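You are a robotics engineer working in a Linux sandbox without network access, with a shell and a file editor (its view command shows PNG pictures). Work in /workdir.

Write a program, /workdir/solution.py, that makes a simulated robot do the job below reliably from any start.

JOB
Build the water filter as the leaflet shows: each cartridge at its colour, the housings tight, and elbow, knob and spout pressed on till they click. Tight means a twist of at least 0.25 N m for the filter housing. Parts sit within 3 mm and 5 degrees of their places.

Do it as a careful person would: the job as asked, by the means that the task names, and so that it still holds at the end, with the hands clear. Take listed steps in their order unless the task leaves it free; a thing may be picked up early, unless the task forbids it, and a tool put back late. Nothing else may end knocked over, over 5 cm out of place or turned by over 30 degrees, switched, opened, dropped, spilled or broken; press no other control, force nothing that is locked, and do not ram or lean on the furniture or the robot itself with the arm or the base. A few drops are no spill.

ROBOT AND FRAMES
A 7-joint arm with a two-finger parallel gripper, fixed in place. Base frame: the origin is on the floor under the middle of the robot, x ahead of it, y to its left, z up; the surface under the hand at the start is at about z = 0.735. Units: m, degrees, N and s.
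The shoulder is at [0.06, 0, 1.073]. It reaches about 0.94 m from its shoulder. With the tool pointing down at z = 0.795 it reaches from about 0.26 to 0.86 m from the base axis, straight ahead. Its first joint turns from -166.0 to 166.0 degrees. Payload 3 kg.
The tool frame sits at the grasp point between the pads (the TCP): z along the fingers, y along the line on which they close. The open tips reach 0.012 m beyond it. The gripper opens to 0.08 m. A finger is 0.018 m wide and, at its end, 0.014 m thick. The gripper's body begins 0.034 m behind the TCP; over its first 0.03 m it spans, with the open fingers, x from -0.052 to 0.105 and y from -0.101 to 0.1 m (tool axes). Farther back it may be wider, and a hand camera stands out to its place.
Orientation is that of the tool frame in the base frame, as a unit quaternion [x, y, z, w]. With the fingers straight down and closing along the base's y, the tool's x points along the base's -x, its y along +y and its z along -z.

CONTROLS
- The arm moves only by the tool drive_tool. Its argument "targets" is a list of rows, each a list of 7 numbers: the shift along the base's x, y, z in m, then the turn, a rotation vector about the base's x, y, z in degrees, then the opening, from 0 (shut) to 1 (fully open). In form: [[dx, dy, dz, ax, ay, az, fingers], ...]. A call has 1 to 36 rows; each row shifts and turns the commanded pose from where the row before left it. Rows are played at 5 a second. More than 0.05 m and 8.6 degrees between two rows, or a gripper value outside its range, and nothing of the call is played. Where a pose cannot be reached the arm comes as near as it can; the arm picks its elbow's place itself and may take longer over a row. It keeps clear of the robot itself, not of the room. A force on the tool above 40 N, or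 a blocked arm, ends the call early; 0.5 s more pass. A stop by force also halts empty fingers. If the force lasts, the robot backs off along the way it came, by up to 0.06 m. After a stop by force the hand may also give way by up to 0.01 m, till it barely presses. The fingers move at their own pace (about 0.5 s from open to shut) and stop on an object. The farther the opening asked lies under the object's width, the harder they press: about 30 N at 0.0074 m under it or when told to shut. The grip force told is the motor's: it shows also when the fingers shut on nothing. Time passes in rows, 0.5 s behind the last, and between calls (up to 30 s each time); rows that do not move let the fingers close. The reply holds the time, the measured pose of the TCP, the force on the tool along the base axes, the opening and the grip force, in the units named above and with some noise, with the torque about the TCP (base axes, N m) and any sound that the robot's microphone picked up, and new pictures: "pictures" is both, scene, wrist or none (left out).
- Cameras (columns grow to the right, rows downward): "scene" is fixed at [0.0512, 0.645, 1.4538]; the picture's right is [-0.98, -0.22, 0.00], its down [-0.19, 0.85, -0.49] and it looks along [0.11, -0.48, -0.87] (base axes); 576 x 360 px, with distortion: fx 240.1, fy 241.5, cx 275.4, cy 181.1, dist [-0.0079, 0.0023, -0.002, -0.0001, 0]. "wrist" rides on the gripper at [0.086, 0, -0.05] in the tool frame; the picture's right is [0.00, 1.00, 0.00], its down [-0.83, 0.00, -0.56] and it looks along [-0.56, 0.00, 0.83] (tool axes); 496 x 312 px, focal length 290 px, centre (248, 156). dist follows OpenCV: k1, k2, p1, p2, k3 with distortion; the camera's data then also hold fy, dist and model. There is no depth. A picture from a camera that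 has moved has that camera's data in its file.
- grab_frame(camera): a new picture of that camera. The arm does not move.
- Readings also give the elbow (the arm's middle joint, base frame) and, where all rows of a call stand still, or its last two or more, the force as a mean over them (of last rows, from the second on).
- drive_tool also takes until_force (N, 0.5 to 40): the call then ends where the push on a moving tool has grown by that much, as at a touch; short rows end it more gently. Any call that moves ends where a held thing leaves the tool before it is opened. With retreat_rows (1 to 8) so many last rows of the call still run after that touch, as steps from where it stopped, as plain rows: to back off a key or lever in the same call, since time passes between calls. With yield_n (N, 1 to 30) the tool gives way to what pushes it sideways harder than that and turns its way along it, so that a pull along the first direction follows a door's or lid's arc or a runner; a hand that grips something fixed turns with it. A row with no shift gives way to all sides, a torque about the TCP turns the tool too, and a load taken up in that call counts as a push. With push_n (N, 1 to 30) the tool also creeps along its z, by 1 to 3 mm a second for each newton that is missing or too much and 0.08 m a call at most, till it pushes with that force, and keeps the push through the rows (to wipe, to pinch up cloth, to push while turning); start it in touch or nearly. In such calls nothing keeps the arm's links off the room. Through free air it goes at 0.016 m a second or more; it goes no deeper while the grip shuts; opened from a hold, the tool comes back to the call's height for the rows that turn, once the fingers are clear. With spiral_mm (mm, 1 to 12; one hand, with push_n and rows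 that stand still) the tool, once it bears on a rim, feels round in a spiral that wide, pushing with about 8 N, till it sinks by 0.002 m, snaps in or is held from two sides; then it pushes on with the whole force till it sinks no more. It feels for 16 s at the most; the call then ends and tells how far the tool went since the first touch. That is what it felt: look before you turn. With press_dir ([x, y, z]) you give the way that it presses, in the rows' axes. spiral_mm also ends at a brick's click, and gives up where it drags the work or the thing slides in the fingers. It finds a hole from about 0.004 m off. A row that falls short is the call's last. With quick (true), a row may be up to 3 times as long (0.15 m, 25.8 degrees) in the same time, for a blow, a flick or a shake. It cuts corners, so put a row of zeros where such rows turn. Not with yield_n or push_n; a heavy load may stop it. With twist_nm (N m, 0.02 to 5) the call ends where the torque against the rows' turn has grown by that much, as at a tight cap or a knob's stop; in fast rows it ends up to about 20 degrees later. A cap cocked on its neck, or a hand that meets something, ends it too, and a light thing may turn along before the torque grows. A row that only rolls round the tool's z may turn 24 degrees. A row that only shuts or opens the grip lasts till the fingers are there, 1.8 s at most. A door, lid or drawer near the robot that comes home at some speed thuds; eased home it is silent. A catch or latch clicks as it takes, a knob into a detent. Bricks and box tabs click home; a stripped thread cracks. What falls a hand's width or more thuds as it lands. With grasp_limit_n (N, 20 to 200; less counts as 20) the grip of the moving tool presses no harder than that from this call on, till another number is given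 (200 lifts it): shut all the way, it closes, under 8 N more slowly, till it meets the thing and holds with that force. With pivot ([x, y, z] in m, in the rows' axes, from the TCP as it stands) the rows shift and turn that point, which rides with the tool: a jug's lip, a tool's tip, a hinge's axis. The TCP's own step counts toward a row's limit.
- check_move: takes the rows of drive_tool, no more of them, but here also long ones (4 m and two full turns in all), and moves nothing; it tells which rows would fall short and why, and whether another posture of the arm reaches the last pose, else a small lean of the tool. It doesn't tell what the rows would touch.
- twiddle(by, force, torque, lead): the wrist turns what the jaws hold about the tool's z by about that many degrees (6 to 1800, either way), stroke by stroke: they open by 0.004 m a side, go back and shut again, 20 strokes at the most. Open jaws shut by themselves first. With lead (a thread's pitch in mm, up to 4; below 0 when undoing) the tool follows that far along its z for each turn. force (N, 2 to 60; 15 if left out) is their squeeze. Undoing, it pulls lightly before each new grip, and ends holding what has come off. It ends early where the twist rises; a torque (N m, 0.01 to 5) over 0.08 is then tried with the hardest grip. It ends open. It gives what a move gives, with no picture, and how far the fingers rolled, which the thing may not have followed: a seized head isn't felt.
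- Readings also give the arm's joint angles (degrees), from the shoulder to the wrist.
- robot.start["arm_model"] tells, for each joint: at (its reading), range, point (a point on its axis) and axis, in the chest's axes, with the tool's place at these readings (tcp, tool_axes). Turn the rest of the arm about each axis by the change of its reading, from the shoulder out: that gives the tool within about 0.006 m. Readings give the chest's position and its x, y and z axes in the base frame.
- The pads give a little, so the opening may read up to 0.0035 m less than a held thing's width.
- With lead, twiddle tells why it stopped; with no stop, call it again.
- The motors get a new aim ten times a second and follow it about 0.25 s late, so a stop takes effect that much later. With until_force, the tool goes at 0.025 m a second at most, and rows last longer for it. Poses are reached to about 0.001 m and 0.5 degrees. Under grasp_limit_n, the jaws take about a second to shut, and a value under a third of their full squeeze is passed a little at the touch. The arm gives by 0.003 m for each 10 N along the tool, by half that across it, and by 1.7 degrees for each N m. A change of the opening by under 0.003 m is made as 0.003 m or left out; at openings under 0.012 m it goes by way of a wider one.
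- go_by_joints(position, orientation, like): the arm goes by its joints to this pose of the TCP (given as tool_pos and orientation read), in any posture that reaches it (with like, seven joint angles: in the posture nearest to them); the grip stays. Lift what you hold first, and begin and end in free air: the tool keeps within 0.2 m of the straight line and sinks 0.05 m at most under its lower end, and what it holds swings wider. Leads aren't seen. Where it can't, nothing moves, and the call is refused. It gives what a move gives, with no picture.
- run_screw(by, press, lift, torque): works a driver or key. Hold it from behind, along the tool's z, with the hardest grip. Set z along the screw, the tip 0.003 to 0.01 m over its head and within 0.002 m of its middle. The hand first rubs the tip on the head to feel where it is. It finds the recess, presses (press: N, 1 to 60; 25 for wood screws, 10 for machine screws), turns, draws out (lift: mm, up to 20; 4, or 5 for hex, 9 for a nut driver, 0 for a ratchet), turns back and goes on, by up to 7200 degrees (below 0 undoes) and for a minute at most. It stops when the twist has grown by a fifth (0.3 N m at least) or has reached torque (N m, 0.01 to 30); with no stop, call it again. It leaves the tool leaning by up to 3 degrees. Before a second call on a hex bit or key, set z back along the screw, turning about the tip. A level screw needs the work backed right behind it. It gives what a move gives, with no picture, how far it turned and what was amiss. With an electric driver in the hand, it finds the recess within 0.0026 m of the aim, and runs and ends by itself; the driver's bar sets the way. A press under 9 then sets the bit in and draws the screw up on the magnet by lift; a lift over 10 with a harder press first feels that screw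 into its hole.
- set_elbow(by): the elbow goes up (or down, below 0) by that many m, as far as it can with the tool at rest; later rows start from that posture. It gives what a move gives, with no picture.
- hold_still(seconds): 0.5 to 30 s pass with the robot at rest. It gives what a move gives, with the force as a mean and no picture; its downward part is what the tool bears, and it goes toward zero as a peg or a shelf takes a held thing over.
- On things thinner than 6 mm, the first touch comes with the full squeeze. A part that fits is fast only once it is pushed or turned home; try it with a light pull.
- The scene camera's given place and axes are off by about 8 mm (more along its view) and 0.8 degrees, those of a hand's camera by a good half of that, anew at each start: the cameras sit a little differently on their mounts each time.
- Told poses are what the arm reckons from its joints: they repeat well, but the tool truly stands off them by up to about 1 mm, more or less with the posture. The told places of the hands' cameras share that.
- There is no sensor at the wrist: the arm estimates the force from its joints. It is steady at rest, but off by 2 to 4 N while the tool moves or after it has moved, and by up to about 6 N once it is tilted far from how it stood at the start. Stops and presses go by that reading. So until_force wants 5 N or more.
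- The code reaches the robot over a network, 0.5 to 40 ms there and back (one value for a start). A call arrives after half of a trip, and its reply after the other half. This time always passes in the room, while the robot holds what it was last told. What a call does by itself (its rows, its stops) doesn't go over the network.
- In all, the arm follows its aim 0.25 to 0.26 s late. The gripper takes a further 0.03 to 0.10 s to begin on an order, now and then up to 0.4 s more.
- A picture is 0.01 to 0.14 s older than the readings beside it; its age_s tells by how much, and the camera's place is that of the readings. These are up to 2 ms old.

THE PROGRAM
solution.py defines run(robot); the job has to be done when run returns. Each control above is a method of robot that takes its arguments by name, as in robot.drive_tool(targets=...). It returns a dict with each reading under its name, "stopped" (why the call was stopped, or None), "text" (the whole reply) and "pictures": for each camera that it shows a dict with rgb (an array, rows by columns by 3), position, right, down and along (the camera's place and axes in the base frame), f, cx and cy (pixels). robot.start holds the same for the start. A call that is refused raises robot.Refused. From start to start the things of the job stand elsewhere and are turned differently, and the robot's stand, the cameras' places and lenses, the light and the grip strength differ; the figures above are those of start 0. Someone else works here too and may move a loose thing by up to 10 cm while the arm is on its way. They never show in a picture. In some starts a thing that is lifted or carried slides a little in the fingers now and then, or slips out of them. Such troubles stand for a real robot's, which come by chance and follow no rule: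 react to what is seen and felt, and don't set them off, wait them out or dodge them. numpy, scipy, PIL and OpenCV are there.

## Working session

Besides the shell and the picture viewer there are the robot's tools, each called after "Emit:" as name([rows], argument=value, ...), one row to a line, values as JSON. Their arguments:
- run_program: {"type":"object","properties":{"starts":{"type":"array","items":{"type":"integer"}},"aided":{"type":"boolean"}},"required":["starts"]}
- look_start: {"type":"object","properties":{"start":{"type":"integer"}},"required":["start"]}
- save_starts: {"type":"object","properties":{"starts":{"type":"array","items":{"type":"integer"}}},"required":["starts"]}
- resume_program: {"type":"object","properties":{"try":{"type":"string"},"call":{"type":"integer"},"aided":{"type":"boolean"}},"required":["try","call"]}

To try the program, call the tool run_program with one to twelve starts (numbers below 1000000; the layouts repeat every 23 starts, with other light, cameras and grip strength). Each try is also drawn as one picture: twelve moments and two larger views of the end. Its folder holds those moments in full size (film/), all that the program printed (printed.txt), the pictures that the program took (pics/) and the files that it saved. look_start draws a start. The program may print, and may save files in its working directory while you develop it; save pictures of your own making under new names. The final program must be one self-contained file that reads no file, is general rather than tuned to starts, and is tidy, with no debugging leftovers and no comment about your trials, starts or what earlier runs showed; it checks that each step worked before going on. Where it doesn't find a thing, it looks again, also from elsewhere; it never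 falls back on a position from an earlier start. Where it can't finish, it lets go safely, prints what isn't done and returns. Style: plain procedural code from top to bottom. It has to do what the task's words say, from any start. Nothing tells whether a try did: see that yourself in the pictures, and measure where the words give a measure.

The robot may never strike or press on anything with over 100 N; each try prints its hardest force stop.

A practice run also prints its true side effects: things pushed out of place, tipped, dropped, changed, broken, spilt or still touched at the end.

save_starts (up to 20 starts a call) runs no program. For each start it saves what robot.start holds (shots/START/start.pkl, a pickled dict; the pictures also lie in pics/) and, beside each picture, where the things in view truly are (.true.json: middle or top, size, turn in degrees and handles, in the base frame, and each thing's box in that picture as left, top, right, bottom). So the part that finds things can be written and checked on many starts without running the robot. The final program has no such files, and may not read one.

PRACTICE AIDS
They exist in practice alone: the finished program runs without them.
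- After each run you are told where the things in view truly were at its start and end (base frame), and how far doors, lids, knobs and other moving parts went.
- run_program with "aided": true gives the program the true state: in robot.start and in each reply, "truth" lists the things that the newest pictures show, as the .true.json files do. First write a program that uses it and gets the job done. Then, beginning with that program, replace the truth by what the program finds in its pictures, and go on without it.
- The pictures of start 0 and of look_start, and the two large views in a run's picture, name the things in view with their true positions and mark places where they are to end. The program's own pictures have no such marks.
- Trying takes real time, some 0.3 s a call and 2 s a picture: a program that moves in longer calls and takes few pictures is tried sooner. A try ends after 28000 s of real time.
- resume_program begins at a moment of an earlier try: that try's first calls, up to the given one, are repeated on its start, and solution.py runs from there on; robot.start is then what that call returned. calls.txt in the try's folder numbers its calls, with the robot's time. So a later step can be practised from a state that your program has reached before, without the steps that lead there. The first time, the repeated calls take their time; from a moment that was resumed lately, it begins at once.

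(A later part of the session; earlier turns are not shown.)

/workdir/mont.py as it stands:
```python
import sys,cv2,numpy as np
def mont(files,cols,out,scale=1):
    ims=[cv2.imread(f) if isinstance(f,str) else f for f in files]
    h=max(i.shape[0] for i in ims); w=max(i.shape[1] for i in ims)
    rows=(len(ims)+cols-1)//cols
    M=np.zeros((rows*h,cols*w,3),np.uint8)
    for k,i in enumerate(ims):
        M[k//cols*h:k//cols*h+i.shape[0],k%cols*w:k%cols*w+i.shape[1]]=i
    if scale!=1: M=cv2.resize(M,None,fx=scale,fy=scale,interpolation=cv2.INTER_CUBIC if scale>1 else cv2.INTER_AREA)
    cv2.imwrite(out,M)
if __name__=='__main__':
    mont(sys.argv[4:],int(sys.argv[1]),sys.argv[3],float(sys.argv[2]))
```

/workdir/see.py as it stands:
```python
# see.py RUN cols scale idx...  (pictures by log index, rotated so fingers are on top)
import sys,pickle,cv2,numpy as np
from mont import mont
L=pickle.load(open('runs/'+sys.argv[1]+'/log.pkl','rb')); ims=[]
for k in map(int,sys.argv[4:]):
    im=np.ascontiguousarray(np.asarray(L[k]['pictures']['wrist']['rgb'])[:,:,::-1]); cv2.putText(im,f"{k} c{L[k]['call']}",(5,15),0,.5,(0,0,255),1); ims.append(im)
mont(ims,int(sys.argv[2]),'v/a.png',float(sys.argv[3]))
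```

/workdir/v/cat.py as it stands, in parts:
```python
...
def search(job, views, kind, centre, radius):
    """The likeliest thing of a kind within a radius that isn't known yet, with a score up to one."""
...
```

```bash
cd /workdir; cut -c1-170 runs/019_start2/out.txt | grep -v "turned [1-9].. "
```

```text
   find_again seal 25 [0.56, 0.54] moved [-0.09 -0.12  0.48]
[31 p15] ('seal', -90.0, 0) at [505. 449. 762.] err [-0.96  0.44  0.33] yaw 43.5 cost 1.9 tilt 0 h 4 yaw 0 direct
   still_there 0.72 0.44 [ 0.74 -0.69  0.61]
   gripped 36.3 2.4
   base_seen 0.75 [ 0.28  0.4  -0.16] [-0.   -0.    0.17]
   lower 27.9 [0.68 0.74] [-0.8, -0.8, -2.5] 
   measure_grip 0.93 gain 0.75 [ 2.34 -0.01  1.83] [ 0.07  0.86 -0.  ]
   stub 0.0 [0. 0. 0.]
   lower 18.3 [0.49 0.8 ] [-1.2, -0.3, -0.9] stopped in row 7: the force on the tool changed by as much as was asked; the commanded pose now lies on the row's line, as fa
   measure_grip 0.98 gain 0.02 [ 0.43  0.03 -0.29] [-0.07  0.22  0.  ]
   lower 19.1 [-0.01  1.05] [-0.7, 1.7, -1.3] stopped in row 5: the force on the tool changed by as much as was asked; the commanded pose now lies on the row's line, as f
   measure_grip 1.0 gain 0.02 [ 0.12 -0.02 -0.08] [ 0.02  0.06 -0.  ]
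   lower 18.5 [0.89 0.93] [-1.3, 0.0, -0.9] stopped in row 5: the force on the tool changed by as much as was asked; the commanded pose now lies on the row's line, as far
   measure_grip 1.0 gain 0.02 [-0.05  0.01  0.04] [-0.03 -0.03  0.  ]
   lower 19.1 [0.83 1.1 ] [-0.1, 1.4, -1.5] stopped in row 6: the force on the tool changed by as much as was asked; the commanded pose now lies on the row's line, as far
   measure_grip 0.98 gain 0.02 [-0.01 -0.01  0.01] [ 0.04 -0.03 -0.  ]
   lower 19.2 [0.45 1.07] [0.0, 2.6, -0.3] stopped in row 6: the force on the tool changed by as much as was asked; the commanded pose now lies on the row's line, as far 
   measure_grip 0.98 gain 0.03 [-0.04 -0.01  0.02] [-0.   -0.04 -0.  ]
   lower 18.9 [0.9  0.72] [-0.8, 0.7, -0.3] stopped in row 5: the force on the tool changed by as much as was asked; the commanded pose now lies on the row's line, as far
   measure_grip 0.98 gain 0.02 [ 0.07 -0.01 -0.05] [ 0.02  0.   -0.  ]
   lower 7.0 [1.11 0.74] [-0.8, -0.7, 0.9] 
   base_seen 0.92 [ 0.28 -0.24 -0.1 ] [-0.   -0.    0.04]
   inspect [0.68 0.7  0.72] 0.37 [-0.16  0.16 -0.31] [ 1.34 -1.13  0.02]
   find_again seal 25 [0.61, 0.57] moved [2.21 1.52 0.71]
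[81 p29] ('seal', 0.0, 0) at [570. 389. 762.] err [-0.34  0.17  0.42] yaw 56.5 cost 4.1 tilt 5 h 14 yaw 0 direct
   still_there 0.77 0.54 [-0.48 -0.55  0.58]
   gripped 36.3 1.9
   base_seen 1.0 [-0.11 -0.11  0.  ] [ 0.    0.   -0.02]
   lower 27.7 [-0.04  0.05] [-2.0, 1.1, -1.7] 
   measure_grip 0.84 gain 0.19 [ 2.02 -0.15 -0.64] [ 0.02  1.23 -0.  ]
   stub 0.0 [0. 0. 0.]
   lower 5.4 [ 0.39 -0.07] [-2.6, 0.8, -1.9] 
   base_seen 0.98 [-0.04 -0.38  0.12] [ 0.   -0.   -0.04]
   inspect [0.74 0.71 0.7 ] 0.5 [-0.4   0.39  0.57] [ 1.24  1.38 -0.  ]
   find_again seal 25 [0.59, 0.09] moved [3.84 3.47 0.59]
[107 p37] ('seal', 90.0, 0) at [447. 515. 762.] err [-0.16  0.32  0.4 ] yaw 37.1 cost 4.4 tilt -5 h 13 yaw 0 direct
   still_there 0.77 0.52 [ 0.69 -0.56  0.53]
   gripped 36.3 1.8
   base_seen 0.83 [ 0.09 -0.08 -0.1 ] [ 0.    0.   -0.07]
   lower 27.6 [0.03 0.17] [-0.4, 1.3, -1.9] 
   measure_grip 0.91 gain 0.19 [ 1.32 -0.02 -0.15] [ 0.25 -0.03  0.01]
   stub 0.0 [0. 0. 0.]
   lower 10.7 [0.3  0.24] [-0.9, 1.0, -1.9] stopped in row 11: the force on the tool changed by as much as was asked; the commanded pose now lies on the row's line, as fa
   base_seen 0.76 [-0.02 -0.15 -0.06] [ 0.    0.   -0.07]
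   inspect [0.48 0.47 0.41] 0.22 [0.64 0.9  5.94] [ 0.06  3.15 -0.09]
!! finish: not well seal 127 True (array([0.64, 0.9 , 5.94]), array([ 0.06,  3.15, -0.  ]))
   base_seen 0.78 [-0.15 -0.15  0.05] [-0.    0.   -0.08]
   inspect [0.55 0.5  0.46] 0.26 [0.97 0.66 5.57] [-2.    2.01  0.05]
!! finish: not well seal 149 True (array([0.97, 0.66, 5.57]), array([-2.  ,  2.01,  0.  ]))
   base_seen 0.78 [ 0.02 -0.21  0.04] [ 0.    0.   -0.09]
   inspect [0.64 0.67 0.45] 0.38 [-0.3  -0.04 -0.95] [ 0.04 -0.51  0.  ]
   find_again sediment 25 [0.46, 0.45] moved [-0.26 -0.27  0.58]
[177 p49] ('sediment', -90.0, 0) at [842. 135. 784.] err [-0.72  1.08  0.59] yaw 118.3 cost 0.1 tilt -10 h 79 yaw 0 direct
   still_there 0.94 0.38 [ 0.05 -0.16  0.06]
   gripped 33.1 42.7
   measure_grip 0.82 gain 0.01 [0.05 0.02 0.4 ] [-0.01  0.08  0.  ]
   base_seen 0.97 [ 0.16 -0.64  0.  ] [0.   0.   0.03]
   lower 0.1 [-0.39 -0.48] [-0.5, 0.2, -0.6] stopped in row 20: the force on the tool changed by as much as was asked; the commanded pose now lies on the row's line, as f
   base_seen 0.95 [ 0.29 -0.23 -0.03] [0.   0.   0.12]
   inspect [0.9  0.62 0.63] 0.26 [-0.21  0.03  0.41] [ 0.03 -0.19  0.  ]
   find_again carbon 25 [0.47, 0.47] moved [-0.   -0.18  0.23]
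[200 p56] ('carbon', 0.0, 0) at [729. 206. 796.] err [-0.58  0.61  0.19] yaw 108.5 cost 0.1 tilt 0 h 79 yaw 0 direct
   still_there 0.96 0.36 [-0.21 -0.02  0.1 ]
   gripped 33.5 43.1
   measure_grip 0.94 gain 0.0 [0.31 0.02 0.42] [-0.02  0.23 -0.  ]
   base_seen 1.0 [ 0.02  0.15 -0.08] [ 0.    0.   -0.01]
   lower 0.7 [-0.13 -0.07] [-0.3, 0.3, -0.7] stopped in row 20: the force on the tool changed by as much as was asked; the commanded pose now lies on the row's line, as f
   base_seen 0.95 [ 0.15  0.07 -0.06] [ 0.   -0.   -0.04]
   inspect [0.94 0.93 0.72] 0.32 [-0.17  0.68  0.26] [ 0.24 -0.02  0.  ]
   find_again mineral 25 [0.45, 0.46] moved [-0.04 -0.19  0.12]
[224 p63] ('mineral', 90.0, 0) at [680. 110. 784.] err [0.06 0.75 0.28] yaw 37.2 cost 0.4 tilt 10 h 79 yaw 0 direct
   still_there 0.81 0.31 [ 0.09 -0.26  0.05]
   gripped 33.5 42.8
   measure_grip 0.98 gain 0.01 [-0.02 -0.13  0.18] [0.06 0.07 0.01]
   base_seen 0.98 [-0.38  0.05  0.01] [-0.    0.   -0.03]
   lower 0.0 [0.06 0.06] [-1.1, 3.4, -1.5] stopped in row 20: the force on the tool changed by as much as was asked; the commanded pose now lies on the row's line, as far
   base_seen 0.94 [-0.01  0.07 -0.01] [ 0.    0.   -0.06]
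   inspect [0.97 0.98 0.68] 0.39 [ 0.71 -0.11  0.45] [ 0.1  -0.09  0.  ]
   find_again housing 25 [0.42, 0.42] moved [-0.07 -0.12  0.34]
[247 p70] ('housing', -90.0, 0) at [420. 616. 808.] err [-0.95  0.21  0.64] yaw 41.9 cost 0.1 tilt -5 h 103 yaw 0 direct
   still_there 0.87 0.36 [ 0.31  0.18 -0.03]
   gripped 53.4 42.6
   measure_grip 0.86 gain 0.01 [-0.36 -0.21  0.19] [ 0.11 -0.07 -0.01]
   base_seen 0.98 [-0.02 -0.57 -0.01] [-0.   -0.    0.06]
   lower 21.9 [0.82 0.78] [-0.6, 1.3, -0.5] 
   measure_grip 0.7 gain 0.01 [ 0.03 -0.09 -0.01] [ 0.04  0.08 -0.  ]
   lower 9.2 [0.44 0.15] [-2.5, 0.8, -3.1] stopped in row 8: the force on the tool changed by as much as was asked; the commanded pose now lies on the row's line, as far 
   stroke -190 -330 [ 0.  0. -1.]
   turned 1086 [-0.22, -0.22, -0.21] [-2.1, 0.9, -0.4] stopped in row 22: the torque grew by the amount asked; the 
   turned 1087 [-0.3, -0.14, -0.52] [-1.7, 1.7, -2.1] stopped in row 3: the torque grew by the amount asked; the c
   base_seen 0.9 [0.83 1.23 0.03] [0.   0.   0.16]
   inspect [0.86 0.87 0.84] 0.23 [ 0.   -0.08  0.74] [-0.14 -0.15 -0.  ]
   find_again housing 25 [0.47, 0.47] moved [0.06 0.33 0.2 ]
[314 p78] ('housing', 0.0, 0) at [366. 785. 768.] err [-0.23 -1.03  0.37] yaw 151.8 cost 5.1 tilt 60 h 94 yaw 0 stop [589.  94. 735.] up 1.00
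   still_there 0.8 0.32 [-0.46  1.33 -0.53]
   gripped 51.9 42.7
   measure_grip 0.0 gain 0.0 [0. 0. 0.] [0. 0. 0.]
   lower 7.6 [0.08 0.08] [-1.5, 0.1, -2.2] 
   lower 1.1 [ 0.17 -0.2 ] [0.5, -0.2, -0.6] stopped in row 7: the force on the tool changed by as much as was asked; the commanded pose now lies on the row's line, as fa
   find_again housing 25 [0.37, 0.37] moved [-0.24  0.51 -0.6 ]
[335 p83] ('housing', 0.0, 0) at [589.  95. 796.] err [-0.6   0.66  0.46] yaw -18.6 cost 0.4 tilt 10 h 103 yaw 0 direct
   still_there 0.78 0.26 [ 0.94 -0.35 -0.  ]
   gripped 53.0 43.1
   measure_grip 0.88 gain 0.01 [-0.08 -0.11  0.22] [ 0.05 -0.03  0.01]
   base_seen 0.86 [0.59 0.76 0.02] [ 0.   -0.    0.21]
   lower 21.6 [ 0.28 -0.22] [-1.6, 1.3, -1.8] 
   measure_grip 0.84 gain 0.02 [-0.19 -0.01  0.17] [0.04 0.02 0.01]
   lower 8.9 [-0.04  0.62] [-2.9, 1.3, -0.2] stopped in row 9: the force on the tool changed by as much as was asked; the commanded pose now lies on the row's line, as fa
   stroke -200 -340 [ 0.  0. -1.]
   turned 1087 [-0.25, 0.09, -0.46] [-0.4, 2.6, -2.1] stopped in row 24: the torque grew by the amount asked; the 
   turned 1088 [-0.05, -0.08, -0.15] [-1.3, 1.8, -1.5] stopped in row 2: the torque grew by the amount asked; the c
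   base_seen 0.85 [1.3  0.24 0.05] [0.  0.  0.2]
   inspect [0.88 0.86 0.88] 0.19 [-0.3  -0.15  0.87] [0.2 0.1 0. ]
   find_again housing 25 [0.44, 0.46] moved [0.5  0.18 1.52]
[402 p91] ('housing', 90.0, 0) at [321. 566. 774.] err [ 0.18 -0.2  -0.23] yaw 111.9 cost 5.2 tilt -50 h 95 yaw 0 stop [163. 517. 735.] up 1.00
   still_there 0.85 0.33 [-1.34  0.06 -4.14]
   gripped 51.5 42.8
   measure_grip 0.85 gain 0.01 [0.04 0.03 0.38] [-0.02 -0.07  0.03]
   lower 7.6 [-0.08 -0.49] [0.1, -0.3, -2.8] 
   lower 0.5 [-0.11 -0.73] [-1.6, -1.4, -2.7] stopped in row 7: the force on the tool changed by as much as was asked; the commanded pose now lies on the row's line, as f
   find_again housing 25 [0.36, 0.34] moved [ 0.6   0.01 -0.07]
[423 p96] ('housing', 90.0, 0) at [164. 516. 796.] err [-0.87 -0.04  0.44] yaw 14.4 cost 0.4 tilt 15 h 103 yaw 0 direct
   still_there 0.7 0.24 [0.09 0.43 0.04]
   gripped 52.6 41.7
   measure_grip 0.85 gain 0.01 [-0.37 -0.16  0.01] [ 0.11 -0.03  0.03]
   base_seen 0.88 [ 0.68  0.62 -0.01] [ 0.   -0.    0.29]
   lower 23.4 [ 0.12 -0.07] [1.2, 1.8, -1.7] 
   measure_grip 0.84 gain 0.02 [ 0.04 -0.17  0.07] [0.07 0.14 0.02]
   lower 9.3 [0.02 0.38] [-2.1, 1.7, -0.5] stopped in row 10: the force on the tool changed by as much as was asked; the commanded pose now lies on the row's line, as far
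   stroke -210 -350 [ 0.07  0.   -1.  ]
   turned 1084 [-0.4, -0.04, -0.34] [-0.1, 3.6, -3.8] stopped in row 21: the torque grew by the amount asked; the 
   turned 1086 [0.04, -0.01, -0.61] [-1.8, -1.4, -1.8] stopped in row 3: the torque grew by the amount asked; the c
   base_seen 0.83 [ 0.52 -0.77  0.06] [ 0.   -0.    0.02]
   inspect [0.88 0.87 0.86] 0.15 [-0.34 -0.41  0.94] [-0.25  0.1   0.  ]
   find_again elbow 25 [0.41, 0.41] moved [ 0.14 -0.08  0.29]
[490 p104] ('elbow', -157, 0) at [625. 322. 763.] err [-0.85  0.21  0.34] yaw 0.6 cost 3.9 tilt 15 h 24 yaw -190 stop [163. 517. 735.] up 1.00
   still_there 0.91 0.27 [ 0.09  0.1  -0.31]
   gripped 25.0 43.1
   measure_grip 0.8 gain 0.18 [ 0.23  0.01 -0.95] [0.01 1.85 0.  ]
   lower 7.7 [-0.64 -0.9 ] [-1.9, 1.4, -1.1] 
   lower 1.4 [-0.54  0.1 ] [-1.8, -1.1, -1.6] stopped in row 6: the force on the tool changed by as much as was asked; the commanded pose now lies on the row's line, as f
   find_again elbow 25 [0.44, 0.45] moved [-0.14 -0.22 -0.69]
[510 p109] ('elbow', -157, 0) at [163. 517. 751.] err [-0.15  0.36  0.75] yaw 1.0 cost 1.7 tilt 50 h 24 yaw -160 direct
   still_there 0.92 0.36 [-0.06  0.01 -0.09]
   gripped 25.0 43.1
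   measure_grip 0.45 gain 0.02 [-0.1  -0.   -0.25] [-0.  -0.1 -0. ]
   base_seen 0.81 [ 0.01 -1.13 -0.08] [ 0. -0.  0.]
   stub 0.0 [0. 0. 0.]
   lower 1.6 [ 0.3  -0.52] [-1.1, 2.6, -1.1] stopped in row 15: the force on the tool changed by as much as was asked; the commanded pose now lies on the row's line, as f
   [call 522 heard snap]
   lower 0.5 [-0.09 -0.85] [-2.7, -0.8, 1.2] stopped in row 11: the force on the tool changed by as much as was asked; the commanded pose now lies on the row's line, as f
   base_seen 0.82 [ 1.03 -1.18  0.  ] [ 0.   -0.   -0.08]
   inspect [0.82 0.83 0.48] 0.17 [-0.65  0.49  0.67] [ 0.88 -0.24 -1.19]
   find_again knob 25 [0.5, 0.5] moved [ 0.12 -0.06  0.23]
[534 p116] ('knob', 157, -27) at [664. 284. 756.] err [-0.62  0.59 -0.14] yaw 55.4 cost 2.8 tilt -15 h 17 yaw 0 direct
   still_there 0.73 0.37 [-0.37 -0.08 -0.03]
   gripped 25.7 43.2
   measure_grip 0.75 gain 0.26 [-0.75  0.13 -1.26] [ 0.   -3.19 -0.  ]
   base_seen 0.92 [-0.59  0.88  0.02] [-0.    0.   -0.04]
   stub 0.3 [-0.18 -0.07 -0.  ]
   lower 11.4 [1.36 0.95] [-0.7, -1.6, 0.8] stopped in row 7: the force on the tool changed by as much as was asked; the commanded pose now lies on the row's line, as far
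   measure_grip 0.7 gain 0.03 [-0.07 -0.01  0.11] [ 0.  -0.1 -0. ]
   lower 11.3 [1.23 0.39] [-0.8, -1.4, 0.3] stopped in row 5: the force on the tool changed by as much as was asked; the commanded pose now lies on the row's line, as far
   lower 11.2 [1.22 1.28] [-1.4, -1.2, -1.0] stopped in row 5: the force on the tool changed by as much as was asked; the commanded pose now lies on the row's line, as fa
   lower 10.4 [1.03 0.59] [-0.8, -0.2, -2.1] stopped in row 6: the force on the tool changed by as much as was asked; the commanded pose now lies on the row's line, as fa
   lower 11.2 [0.33 0.76] [-0.3, 0.5, -0.5] stopped in row 5: the force on the tool changed by as much as was asked; the commanded pose now lies on the row's line, as far
   measure_grip 0.7 gain 0.02 [-0.14 -0.02  0.06] [ 0.   -0.06 -0.  ]
   lower 11.0 [ 1.51 -0.24] [0.9, -2.0, -2.6] stopped in row 6: the force on the tool changed by as much as was asked; the commanded pose now lies on the row's line, as f
   lower 11.4 [0.65 1.2 ] [-1.9, 0.1, -2.2] stopped in row 5: the force on the tool changed by as much as was asked; the commanded pose now lies on the row's line, as far
   lower 10.8 [0.77 0.45] [-2.6, 1.3, -2.0] stopped in row 6: the force on the tool changed by as much as was asked; the commanded pose now lies on the row's line, as far
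   lower 11.2 [0.24 1.55] [-1.9, 4.0, -2.2] stopped in row 5: the force on the tool changed by as much as was asked; the commanded pose now lies on the row's line, as far
   measure_grip 0.75 gain 0.02 [-0.11 -0.01  0.09] [-0.   -0.08 -0.  ]
   lower 10.9 [0.49 0.73] [-0.9, -0.2, -1.0] stopped in row 4: the force on the tool changed by as much as was asked; the commanded pose now lies on the row's line, as fa
   lower 1.9 [1.33 1.62] [0.0, 0.6, 0.3] stopped in row 10: the force on the tool changed by as much as was asked; the commanded pose now lies on the row's line, as far a
   [call 580 heard snap]
   lower 0.3 [1.16 1.21] [-1.4, 0.0, 1.1] stopped in row 13: the force on the tool changed by as much as was asked; the commanded pose now lies on the row's line, as far 
   base_seen 0.74 [ 0.62 -0.31  0.23] [-0.   -0.   -0.24]
   inspect [0.86 0.86 0.45] 0.34 [-0.18 -0.25 -1.11] [-0.4  -0.01  0.  ]
   find_again spout 25 [0.04, 0.17, 0.33] moved [-3.94  0.23 -0.09]
[592 p126] ('spout', 157, 24) at [868. 312. 844.] err [ 0.17  0.96 -2.43] yaw -0.1 cost 0.3 tilt -15 h 165 yaw 90 direct
   still_there 0.74 0.26 [ 7.88 -0.53 -7.26]
   find_again spout 25 [0.05, 0.32, 0.27] moved [-0.39  0.27  2.68]
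[601 p130] ('spout', 157, 24) at [868. 312. 847.] err [-0.17  0.46 -0.12] yaw 1.3 cost 0.4 tilt -15 h 165 yaw 90 direct
   still_there 0.64 0.25 [12.81  0.   -8.07]
   find_again spout 25 [0.05, 0.32, 0.3] moved [-0.11 -0.01  0.11]
[610 p134] ('spout', 157, 24) at [868. 312. 847.] err [-0.29  0.58  0.01] yaw 1.1 cost 0.4 tilt -15 h 165 yaw 90 direct
   still_there 0.59 0.29 [ 5.7   1.63 -6.  ]
   find_again spout 25 [0.05, 0.3, 0.29] moved [-0.03  0.05 -0.08]
[619 p138] ('spout', 157, 24) at [868. 312. 847.] err [-0.32  0.52 -0.07] yaw 1.3 cost 0.4 tilt -15 h 165 yaw 90 direct
   still_there 0.54 0.25 [ 8.9   1.34 -8.53]
   find_again spout 25 [0.05, 0.32, 0.25] moved [0.14 0.06 0.04]
[628 p142] ('spout', 157, 24) at [868. 312. 847.] err [-0.17  0.5  -0.04] yaw 1.4 cost 0.4 tilt -15 h 165 yaw 90 direct
   still_there 0.64 0.23 [ 14.91   0.76 -14.83]
   find_again spout 25 [0.05, 0.31, 0.26] moved [ 0.13 -0.02  0.  ]
[637 p146] ('spout', 157, 24) at [868. 312. 847.] err [-0.05  0.55 -0.04] yaw 1.3 cost 0.4 tilt -15 h 165 yaw 90 direct
   still_there 0.74 0.29 [ 6.66  0.97 -6.16]
   find_again spout 25 [0.05, 0.32, 0.27] moved [-0.26 -0.02  0.17]
[647 p150] ('spout', 157, 24) at [868. 312. 847.] err [-0.31  0.55  0.15] yaw 1.3 cost 0.4 tilt -15 h 165 yaw 90 direct
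   still_there 0.69 0.3 [ 12.35   1.73 -10.86]
   find_again spout 25 [0.06, 0.31, 0.26] moved [ 0.21  0.02 -0.11]
[656 p154] ('spout', 157, 24) at [868. 312. 847.] err [-0.09  0.69  0.02] yaw 1.1 cost 0.4 tilt -15 h 165 yaw 90 direct
   still_there 0.81 0.3 [ 4.84 -0.09 -2.46]
   find_again spout 25 [0.03, 0.3, 0.27] moved [ 0.06  0.13 -0.13]
[665 p158] ('spout', 157, 24) at [868. 312. 847.] err [-0.03  0.68 -0.11] yaw 1.3 cost 0.4 tilt -15 h 165 yaw 90 direct
   still_there 0.77 0.26 [14.14  1.08 -8.94]
   find_again spout 25 [0.05, 0.31, 0.26] moved [ 0.01 -0.06  0.01]
[674 p162] ('spout', 157, 24) at [868. 312. 847.] err [-0.02  0.61 -0.11] yaw 1.3 cost 0.4 tilt -15 h 165 yaw 90 direct
   still_there 0.69 0.24 [ 12.72  -0.   -10.18]
   find_again spout 25 [0.05, 0.3, 0.25] moved [ 0.03 -0.02  0.06]
[683 p166] ('spout', 157, 24) at [868. 312. 847.] err [ 0.01  0.52 -0.03] yaw 1.5 cost 0.4 tilt -15 h 165 yaw 90 direct
   still_there 0.6 0.22 [ 11.06   3.24 -11.72]
   find_again spout 25 [0.04, 0.3, 0.27] moved [0.08 0.02 0.06]
[692 p170] ('spout', 157, 24) at [868. 312. 847.] err [0.09 0.54 0.05] yaw 1.5 cost 0.4 tilt -15 h 165 yaw 90 direct
   still_there 0.67 0.26 [ 13.52   0.11 -10.2 ]
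   find_again spout 25 [0.05, 0.32, 0.3] moved [-0.05 -0.22 -0.01]
[702 p174] ('spout', 157, 24) at [868. 312. 847.] err [0.03 0.55 0.08] yaw 1.0 cost 0.4 tilt -15 h 165 yaw 90 direct
   still_there 0.61 0.27 [ 13.18   0.56 -10.11]
   find_again spout 25 [0.05, 0.31, 0.26] moved [ 0.    0.23 -0.13]
[711 p178] ('spout', 157, 24) at [868. 312. 847.] err [ 0.04  0.73 -0.12] yaw 1.1 cost 0.4 tilt -15 h 165 yaw 90 direct
   still_there 0.57 0.23 [ 9.47  2.78 -8.42]
   find_again spout 25 [0.05, 0.3, 0.28] moved [-0.26  0.05  0.46]
[720 p182] ('spout', 157, 24) at [868. 312. 847.] err [-0.22  0.46  0.37] yaw 1.7 cost 0.4 tilt -15 h 165 yaw 90 direct
   still_there 0.64 0.25 [ 8.15  0.72 -6.96]
   find_again spout 25 [0.05, 0.31, 0.26] moved [ 0.3  -0.03 -0.55]
[729 p186] ('spout', 157, 24) at [868. 312. 847.] err [ 0.08  0.82 -0.2 ] yaw 1.0 cost 0.4 tilt -15 h 165 yaw 90 direct
   still_there 0.6 0.27 [ 6.74  2.28 -8.12]
   find_again spout 25 [0.06, 0.32, 0.28] moved [-0.18 -0.02  0.45]
[738 p190] ('spout', 157, 24) at [868. 312. 847.] err [-0.11  0.7   0.3 ] yaw 1.2 cost 0.4 tilt -15 h 165 yaw 90 direct
   still_there 0.79 0.31 [ 4.41 -0.23 -3.3 ]
   find_again spout 25 [0.05, 0.31, 0.26] moved [-0.01 -0.   -0.15]
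[747 p194] ('spout', 157, 24) at [868. 312. 847.] err [-0.11  0.62  0.13] yaw 1.3 cost 0.4 tilt -15 h 165 yaw 90 direct
   still_there 0.81 0.3 [ 4.71 -0.24 -2.3 ]
   find_again spout 25 [0.04, 0.3, 0.28] moved [ 0.17 -0.03 -0.49]
[756 p198] ('spout', 157, 24) at [868. 312. 847.] err [ 0.06  0.64 -0.36] yaw 1.3 cost 0.4 tilt -15 h 165 yaw 90 direct
   still_there 0.81 0.3 [ 4.71 -0.41 -2.55]
   find_again spout 25 [0.05, 0.3, 0.27] moved [-0.32  0.02  0.33]
[765 p202] ('spout', 157, 24) at [868. 312. 847.] err [-0.26  0.61 -0.07] yaw 1.3 cost 0.4 tilt -15 h 165 yaw 90 direct
   still_there 0.63 0.25 [ 8.64  0.55 -7.78]
   find_again spout 25 [0.04, 0.32, 0.27] moved [0.14 0.08 0.25]
[774 p206] ('spout', 157, 24) at [868. 312. 847.] err [-0.11  0.72  0.13] yaw 1.3 cost 0.4 tilt -15 h 165 yaw 90 direct
   still_there 0.77 0.32 [ 5.76  1.21 -4.65]
   find_again spout 25 [0.03, 0.3, 0.25] moved [-0.03 -0.03  0.02]
[783 p210] ('spout', 157, 24) at [868. 312. 847.] err [-0.14  0.49  0.19] yaw 1.7 cost 0.4 tilt -15 h 165 yaw 90 direct
   still_there 0.7 0.27 [14.2   2.85 -7.62]
   find_again spout 25 [0.03, 0.32, 0.29] moved [ 0.14 -0.31 -0.15]
[792 p214] ('spout', 157, 24) at [868. 312. 847.] err [-0.    0.59  0.04] yaw 0.9 cost 0.4 tilt -15 h 165 yaw 90 direct
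   still_there 0.67 0.25 [13.32  0.08 -8.05]
   find_again spout 25 [0.03, 0.32, 0.26] moved [ 0.07  0.29 -0.1 ]
[801 p218] ('spout', 157, 24) at [868. 312. 847.] err [ 0.06  0.68 -0.02] yaw 1.3 cost 0.4 tilt -15 h 165 yaw 90 direct
   still_there 0.6 0.25 [11.98  2.27 -8.23]
Not done: spout
```

View /workdir/runs/019_start2/film.png

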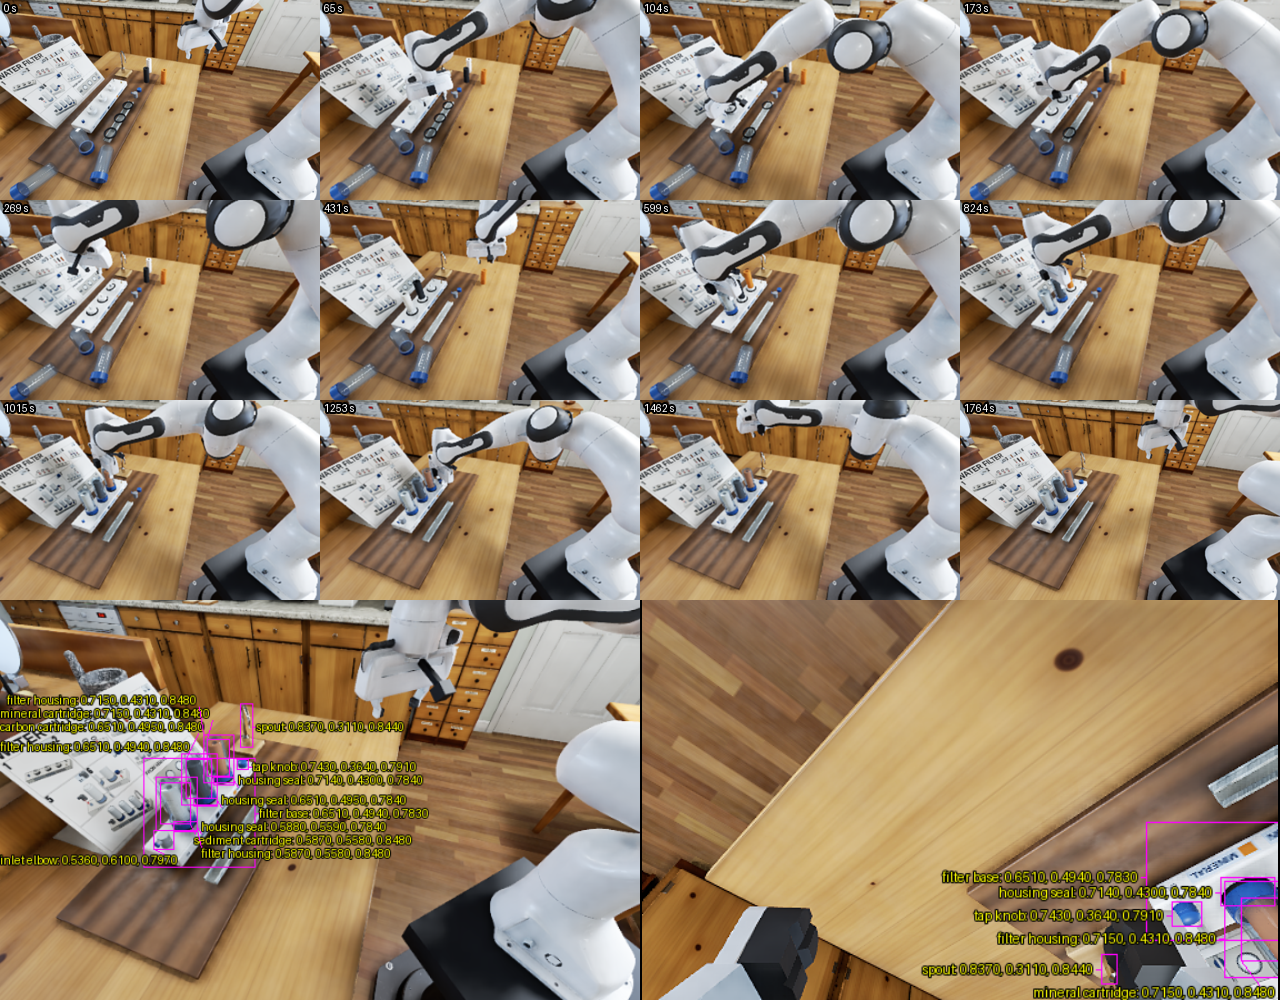

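```bash
cd /workdir && grep -n "'seal':" runs/017_start2/solution.py | head -2; python3 see.py 019_start2 4 1.0 15 16 17 29 37 39 40 41 104 105 109 110 116 117 118 126; sed -n 32,50p runs/019_start2/trace.txt | cut -c1-200
```

```text
112:    'seal': [post(0, 0, 0, 6, 28.3, 'black', bore=22.5, edges='foot top bore')],
126:LENGTHS = {'seal': 6, 'housing': 121, 'elbow': 31, 'knob': 19, 'spout': 170, **dict.fromkeys(CARTRIDGES, 97.5)}
32 1r d[0. 0. 0.] a[0. 0. 0.] o77  -> p[488.8 458.8 850.2] q[ 49  30  -1 111  -9  37  84] f[-0.3, 0.3, -2.2] w76.8 g0.1  
33 29r d[ 16.2  -9.4 -58.4] a[ -4.1   9.3 162.9] o77  -> p[505.3 450.6 791. ] q[ 16  44  31 106 -34  40 -67] f[-0.5, 0.5, -1.8] w76.8 g0.1  
34 1r d[0. 0. 0.] a[0. 0. 0.] o77 {'pictures': 'wrist'} -> p[505.2 450.6 791.1] q[ 16  44  31 106 -34  40 -67] f[-0.6, 0.4, -1.9] w76.8 g0.1  
35 8r d[ -0.1  -0.3 -29.1] a[ 0.1  0.  -0.1] o77 {'until_force': 7.0} -> p[505.4 450.7 762.7] q[ 17  48  29 104 -36  38 -66] f[-2.2, 0.8, 1.3] w76.8 g0.1  
36 1r d[0. 0. 0.] a[0. 0. 0.] o56  -> p[505.5 450.6 762.6] q[ 17  48  29 104 -36  38 -66] f[-0.7, 1.1, 0.8] w56.2 g0.0  
37 1r d[0. 0. 0.] a[0. 0. 0.] o36  -> p[505.5 450.5 763.1] q[ 17  48  29 104 -36  38 -66] f[-1.1, 1.1, 2.5] w36.3 g2.4  
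38 4r d[ 0.  0. 32.] a[0. 0. 0.] o36 {'until_force': 15} -> p[505.8 450.2 794.1] q[ 16  44  31 106 -34  40 -68] f[-1.7, 2.1, -1.5] w35.9 g2.1  
39 19r d[ 81.9 110.3  43.7] a[  0.    0.  -88.4] o36  -> p[587.3 561.2 838.7] q[ 37  58  16  64 -16  59   8] f[-2.6, -1.1, -1.0] w35.9 g1.9  
40 1r d[0. 0. 0.] a[0. 0. 0.] o36 {'pictures': 'wrist'} -> p[587.3 560.9 838.7] q[ 37  58  16  64 -16  59   8] f[-2.6, -1.2, -1.2] w35.9 g2.6  
41 1r d[-0.1 -0.4 -0. ] a[-0.1  0.   0. ] o36  -> p[587.3 560.8 838.6] q[ 37  59  16  63 -16  60   8] f[-1.6, -1.4, -0.9] w35.9 g2.3  
42 7r d[  0.   0. -26.] a[ 0.  0. -0.] o36 {'until_force': 7.0} -> p[587.6 560.5 812.5] q[ 37  61  16  63 -16  58   8] f[-0.8, -0.8, -2.5] w53.4 g42.9  
43 1r d[0. 0. 0.] a[0. 0. 0.] o36 {'pictures': 'wrist'} -> p[587.6 560.5 812.5] q[ 37  61  16  63 -16  58   8] f[-0.8, -0.7, -2.5] w53.8 g43.5  
44 1r d[1.6 1.6 1.9] a[ 0.7 -0.6 -0. ] o36  -> p[588.8 562.7 813.8] q[ 37  61  16  63 -16  57   9] f[-0.5, 0.2, -4.4] w53.8 g42.8  
45 11r d[  0.   0. -22.] a[-0. -0.  0.] o36 {'until_force': 7.0} -> p[589.  562.2 804.7] q[ 37  62  15  63 -16  56   9] f[-1.2, -0.3, -0.9] w53.8 g42.8 stopped in row 7: the force on the tool changed 
46 1r d[0. 0. 4.] a[0. 0. 0.] o36  -> p[588.9 562.  808. ] q[ 37  62  15  63 -16  57   9] f[-1.2, 0.3, -2.4] w53.8 g43.3  
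47 1r d[0. 0. 0.] a[0. 0. 0.] o36 {'pictures': 'wrist'} -> p[588.9 562.1 808.2] q[ 37  62  15  63 -16  57   9] f[-1.1, 0.3, -2.4] w53.8 g42.9  
48 1r d[ 1.3  1.3 -0.5] a[ 0.1 -0.2 -0. ] o36  -> p[590.7 563.4 808.2] q[ 37  62  15  62 -16  57   8] f[-1.9, 0.1, -2.2] w53.8 g42.8  
49 9r d[  0.   0. -16.] a[-0.  0.  0.] o36 {'until_force': 7.0} -> p[589.8 563.7 805.3] q[ 37  62  15  63 -16  56   9] f[-0.7, 1.7, -1.3] w53.8 g43.6 stopped in row 5: the force on the tool changed by
50 1r d[0. 0. 4.] a[0. 0. 0.] o36  -> p[590.3 563.7 808.6] q[ 37  62  15  63 -16  56   8] f[-0.3, 2.2, -2.3] w53.8 g42.1  
```

View /workdir/v/a.png

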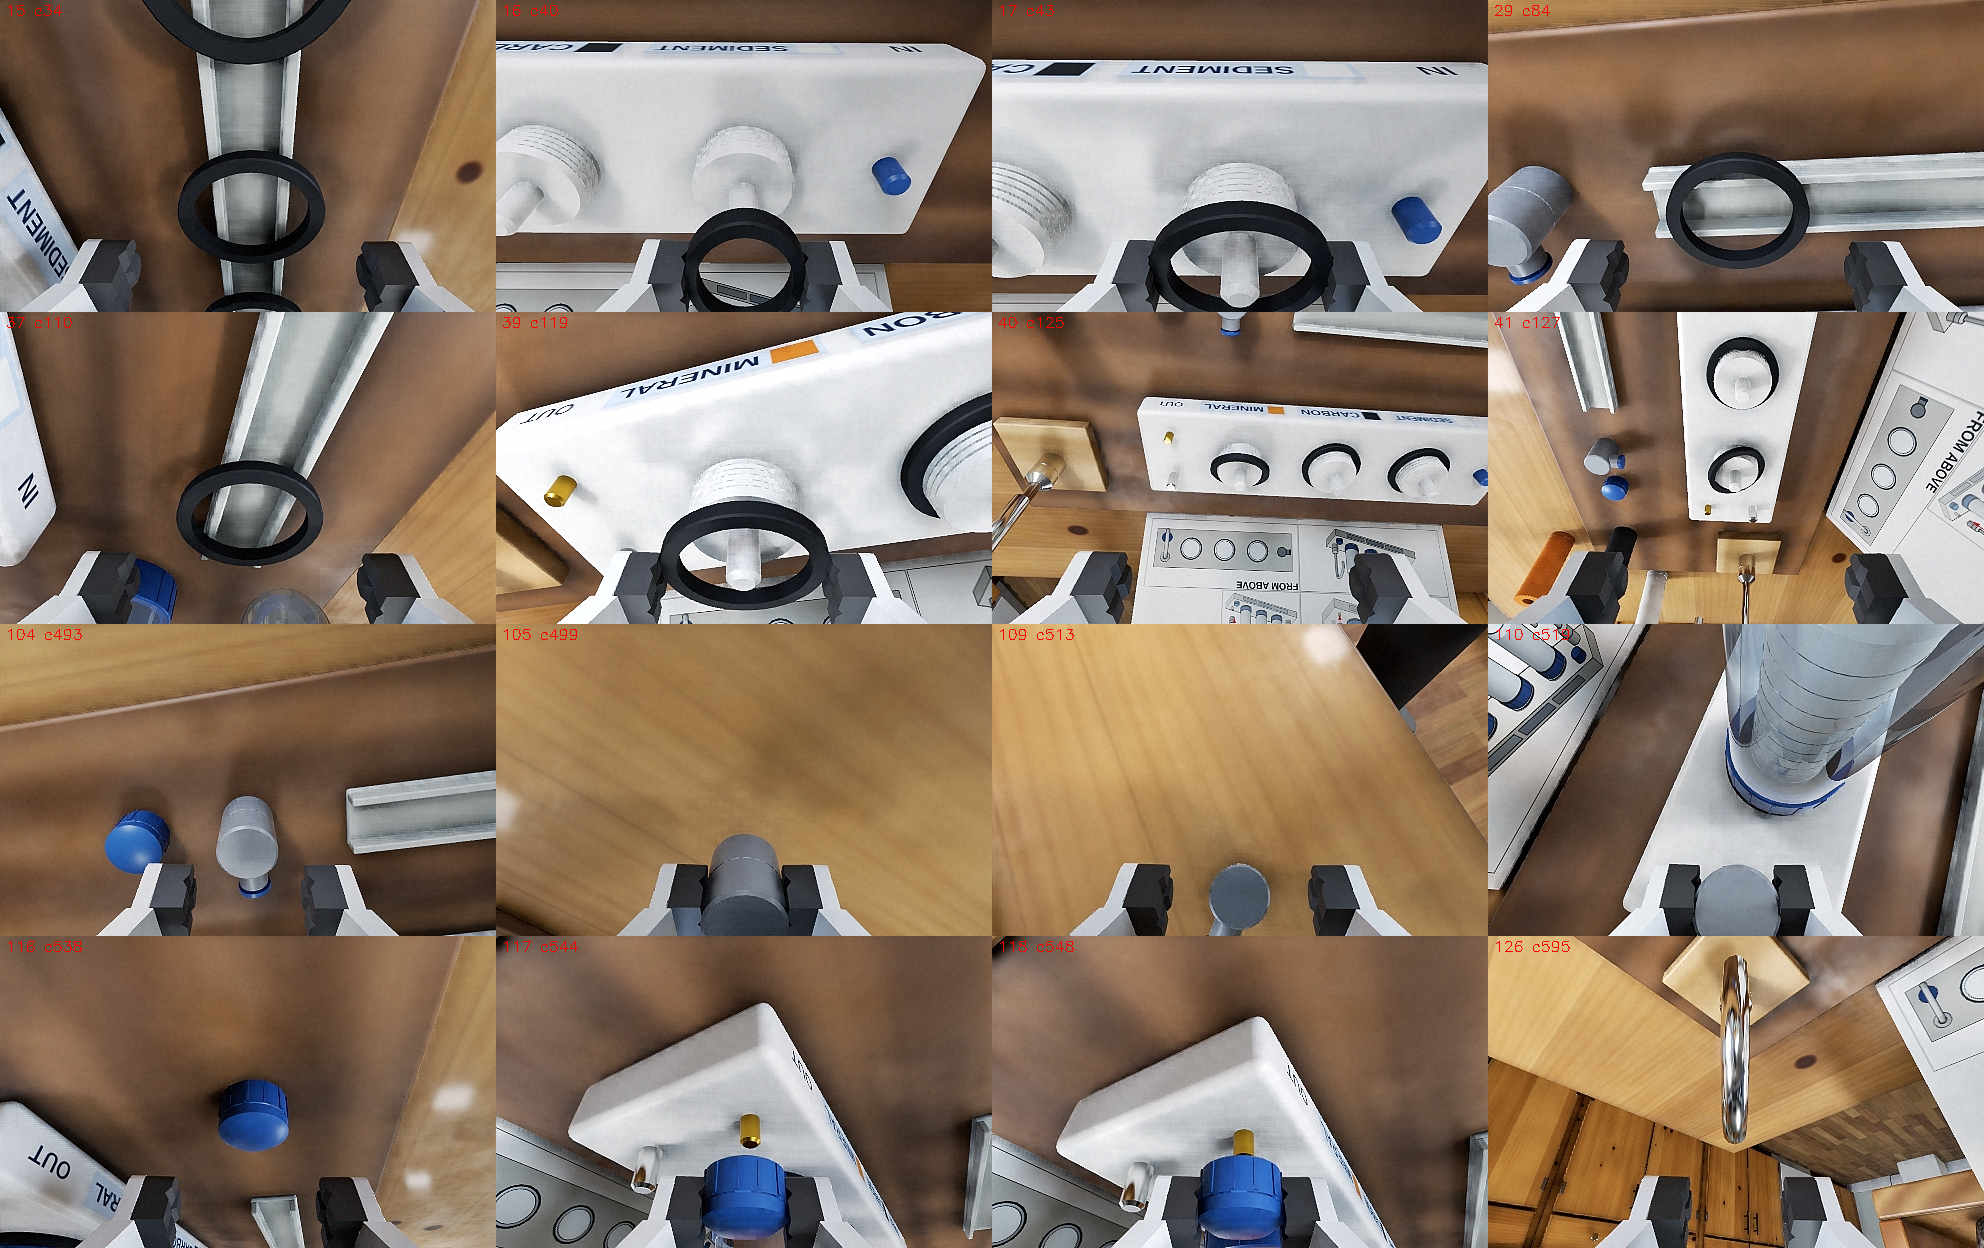

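```bash
cd /workdir && cat > t_cmd.py <<'E'
import re,sys,numpy as np
np.set_printoptions(precision=1,suppress=True)
c=None
for l in list(open(f'runs/{sys.argv[1]}/trace.txt'))[int(sys.argv[2]):int(sys.argv[3])]:
    d=np.array(re.search(r'd\[(.*?)\]',l).group(1).split(),float); p=np.array(re.search(r'p\[(.*?)\]',l).group(1).split(),float)
    if c is None: c=p.copy(); continue
    if 'stopped' in l: c=c+d*np.clip((p-c)@d/(d@d+1e-9),0,1)
    else: c=c+d
    if abs(d).max()>0: print(l.split()[0],l.split()[1],p-c,'U'*('until' in l),'S'*('stopped' in l),end=' ; ')
E
python3 t_cmd.py 019_start2 0 130; echo; echo; python3 t_cmd.py 019_start2 488 592
```

```text
3 12r [ 0.  -0.2 -0.2]   ; 5 12r [ 0.1 -0.3  0.2]   ; 7 9r [ 0.7  0.1 -0.1]   ; 9 17r [-0.1 -0.3 -0.3]   ; 11 6r [ 0.1 -0.6 -0.1]   ; 13 17r [ 0.5  0.  -0.4]   ; 15 13r [ 0.3  0.  -0.6]   ; 17 6r [ 0.4  0.1 -0.8]   ; 19 6r [ 1.4  0.1 -0.6]   ; 21 17r [ 0.8  0.5 -1.3]   ; 23 8r [-0.  -0.2 -0.9]   ; 25 9r [ 0.8 -0.1 -1.8]   ; 27 17r [ 0.6  0.  -0.9]   ; 29 36r [ 0.6 -0.1 -1.9]   ; 30 1r [ 0.5  0.  -1.9]   ; 33 29r [ 0.8  1.2 -2.6]   ; 35 8r [ 1.   1.6 -1.8] U  ; 38 4r [ 1.4  1.1 -2.4] U  ; 39 19r [ 1.   1.8 -1.5]   ; 41 1r [ 1.1  1.8 -1.6]   ; 42 7r [ 1.4  1.5 -1.7] U  ; 44 1r [ 1.   2.1 -2.3]   ; 45 11r [ 1.2  1.6 -0. ] U S ; 46 1r [ 1.1  1.4 -0.7]   ; 48 1r [ 1.6  1.5 -0. ]   ; 49 9r [ 0.7  1.8 -0. ] U S ; 50 1r [ 1.2  1.8 -0.7]   ; 52 1r [1.1 1.9 0.3]   ; 53 9r [ 1.6  1.7 -0. ] U S ; 54 1r [ 1.   1.5 -0.5]   ; 56 1r [ 0.9  1.1 -0.2]   ; 57 9r [ 1.5  1.9 -0. ] U S ; 58 1r [ 1.5  1.7 -0.3]   ; 60 1r [ 1.1  2.1 -0.3]   ; 61 9r [ 1.1  1.9 -0. ] U S ; 62 1r [ 0.9  1.7 -0.7]   ; 64 1r [ 1.5  1.6 -0. ]   ; 65 9r [ 1.5  1.5 -0. ] U S ; 66 1r [1.3 1.2 0.2]   ; 68 1r [1.4 1.7 0.2]   ; 69 9r [1.7 1.5 1. ] U  ; 71 3r [ 1.   1.7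 -0.2]   ; 72 5r [ 1.2  1.3 -0.5]   ; 74 17r [1.7 2.1 0.3]   ; 76 6r [ 1.4  1.6 -0.3]   ; 78 22r [0.2 1.8 0.3]   ; 80 14r [ 0.5  2.  -0.5]   ; 83 17r [ 1.3  1.7 -0.6]   ; 85 6r [ 0.7  2.1 -1. ] U  ; 88 4r [ 1.6  1.9 -0.8] U  ; 89 23r [ 1.5  2.2 -0.4]   ; 91 1r [ 1.6  2.4 -0.6]   ; 92 7r [ 1.2  1.9 -0.5] U  ; 94 1r [ 2.   1.8 -0.8]   ; 95 11r [ 1.5  1.8 -0.8] U  ; 97 2r [ 1.5  1.6 -0.4]   ; 98 6r [ 0.4  2.3 -0.5]   ; 100 11r [ 1.1  2.1 -1.7]   ; 102 9r [ 1.3  2.  -2. ]   ; 104 19r [ 1.   1.5 -1.6]   ; 106 17r [ 1.8  1.6 -0.6]   ; 109 36r [ 2.4  1.3 -1.3]   ; 111 6r [ 1.8  1.5 -1.4] U  ; 114 4r [ 1.9  1.3 -1.7] U  ; 115 24r [ 2.4  0.6 -1.4]   ; 117 1r [ 2.   1.7 -1.3]   ; 118 7r [ 1.8  1.5 -1.6] U  ; 120 1r [ 2.   1.2 -1.4]   ; 121 11r [ 2.1  1.6 -0. ] U S ; 123 2r [ 1.9  0.8 -0.6]   ; 124 6r [ 1.8  1.  -0.5]   ; 126 17r [ 1.3  1.7 -0.3]   ; 129 16r [ 2.4  1.2 -1.2]   ; 130 11r [ 2.   0.9 -1. ] U  ; 

492 34r [-0.9 -0.5 -0.7]   ; 494 10r [-0.8 -0.6  0.2] U  ; 497 4r [-1.3 -0.8 -0.4] U  ; 498 21r [-1.4 -1.  -0.3]   ; 500 2r [-0.5 -0.9  0.1]   ; 501 5r [-1.  -1.6 -0.2] U  ; 502 9r [-0.9 -0.6 -0. ] U S ; 504 4r [-1.1 -1.   0.1]   ; 505 3r [-1.3 -0.6 -0.2]   ; 507 24r [-1.5 -1.7 -0.9]   ; 509 9r [-1.6 -1.4 -1.1]   ; 512 17r [-1.8 -1.3 -0.6]   ; 514 10r [-1.9 -1.3 -1. ] U  ; 517 4r [-1.9 -1.5 -1.1] U  ; 518 19r [-1.6 -1.3 -0.4]   ; 520 1r [-1.  -1.7 -0.5]   ; 521 15r [-1.2 -1.7 -0. ] U S ; 522 18r [-1.6 -2.  -0. ] U S ; 524 4r [-1.9 -2.   0.1]   ; 525 31r [-1.6 -1.4 -0.1]   ; 527 28r [-2.1 -1.5  0.4]   ; 529 16r [-2.3 -0.6 -0.4]   ; 531 24r [-2.8 -1.  -0.3]   ; 533 19r [-2.6 -0.8 -0. ]   ; 536 36r [-1.4  0.7 -0.2]   ; 537 2r [-1.2  0.1 -0.8]   ; 539 9r [-0.9  0.8 -0.9] U  ; 542 4r [-0.6  0.3 -0.3] U  ; 543 13r [-0.8  0.2 -1. ]   ; 545 1r [-1.1  0.8 -1.6]   ; 546 14r [-0.3  0.4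 -0. ] U S ; 547 1r [-1.5  0.8 -0.6]   ; 549 1r [-0.6 -0.4  0.2]   ; 550 12r [-0.3 -0.2 -0. ] U S ; 551 1r [-1.  -0.4 -2. ]   ; 552 1r [-1.5  1.3 -0.4]   ; 553 11r [-0.3  0.7 -0. ] U S ; 554 1r [-0.5  0.2 -0.5]   ; 555 1r [-0.7  0.5 -0.1]   ; 556 11r [-0.5  0.  -0. ] U S ; 557 1r [-1.1  0.3 -0.7]   ; 558 1r [-1.4  0.6 -0.6]   ; 559 11r [-1.2  0.2 -0. ] U S ; 560 1r [-1.3  0.2 -0.5]   ; 562 1r [ 0.1 -1.1 -0.1]   ; 563 11r [ 0.1 -0.9 -0. ] U S ; 564 1r [-0.4 -1.3 -2.2]   ; 565 1r [-1.4  1.3 -0. ]   ; 566 11r [-0.9  0.7 -0. ] U S ; 567 1r [-1.3  1.  -0.2]   ; 568 1r [-0.5 -0.2 -0. ]   ; 569 12r [-0.7 -0.2 -0. ] U S ; 570 1r [-0.   0.1 -0.2]   ; 571 1r [-1.3  1.   0.1]   ; 572 11r [-1.3  1.  -0. ] U S ; 573 1r [-0.8  0.7  0.3]   ; 575 1r [-0.7 -0.3  0.2]   ; 576 11r [-1.   0.1 -0. ] U S ; 577 1r [-0.7 -0.1 -0. ]   ; 578 1r [-0.9  0.9 -0. ]   ; 579 11r [-0.2  1.1 -0. ] U S ; 580 18r [-0.4  0.6 -0. ] U S ; 582 3r [-1.3  0.7 -0.8]   ; 583 4r [-1.   0.3 -0.4]   ; 585 17r [-0.6  0.4 -1.2]   ; 587 5r [-0.4  0.2 -0.7]   ; 589 9r [-0.5  0.8 -0.8]   ; 591 22r [-0.6  0.6 -0.8]   ; 
```

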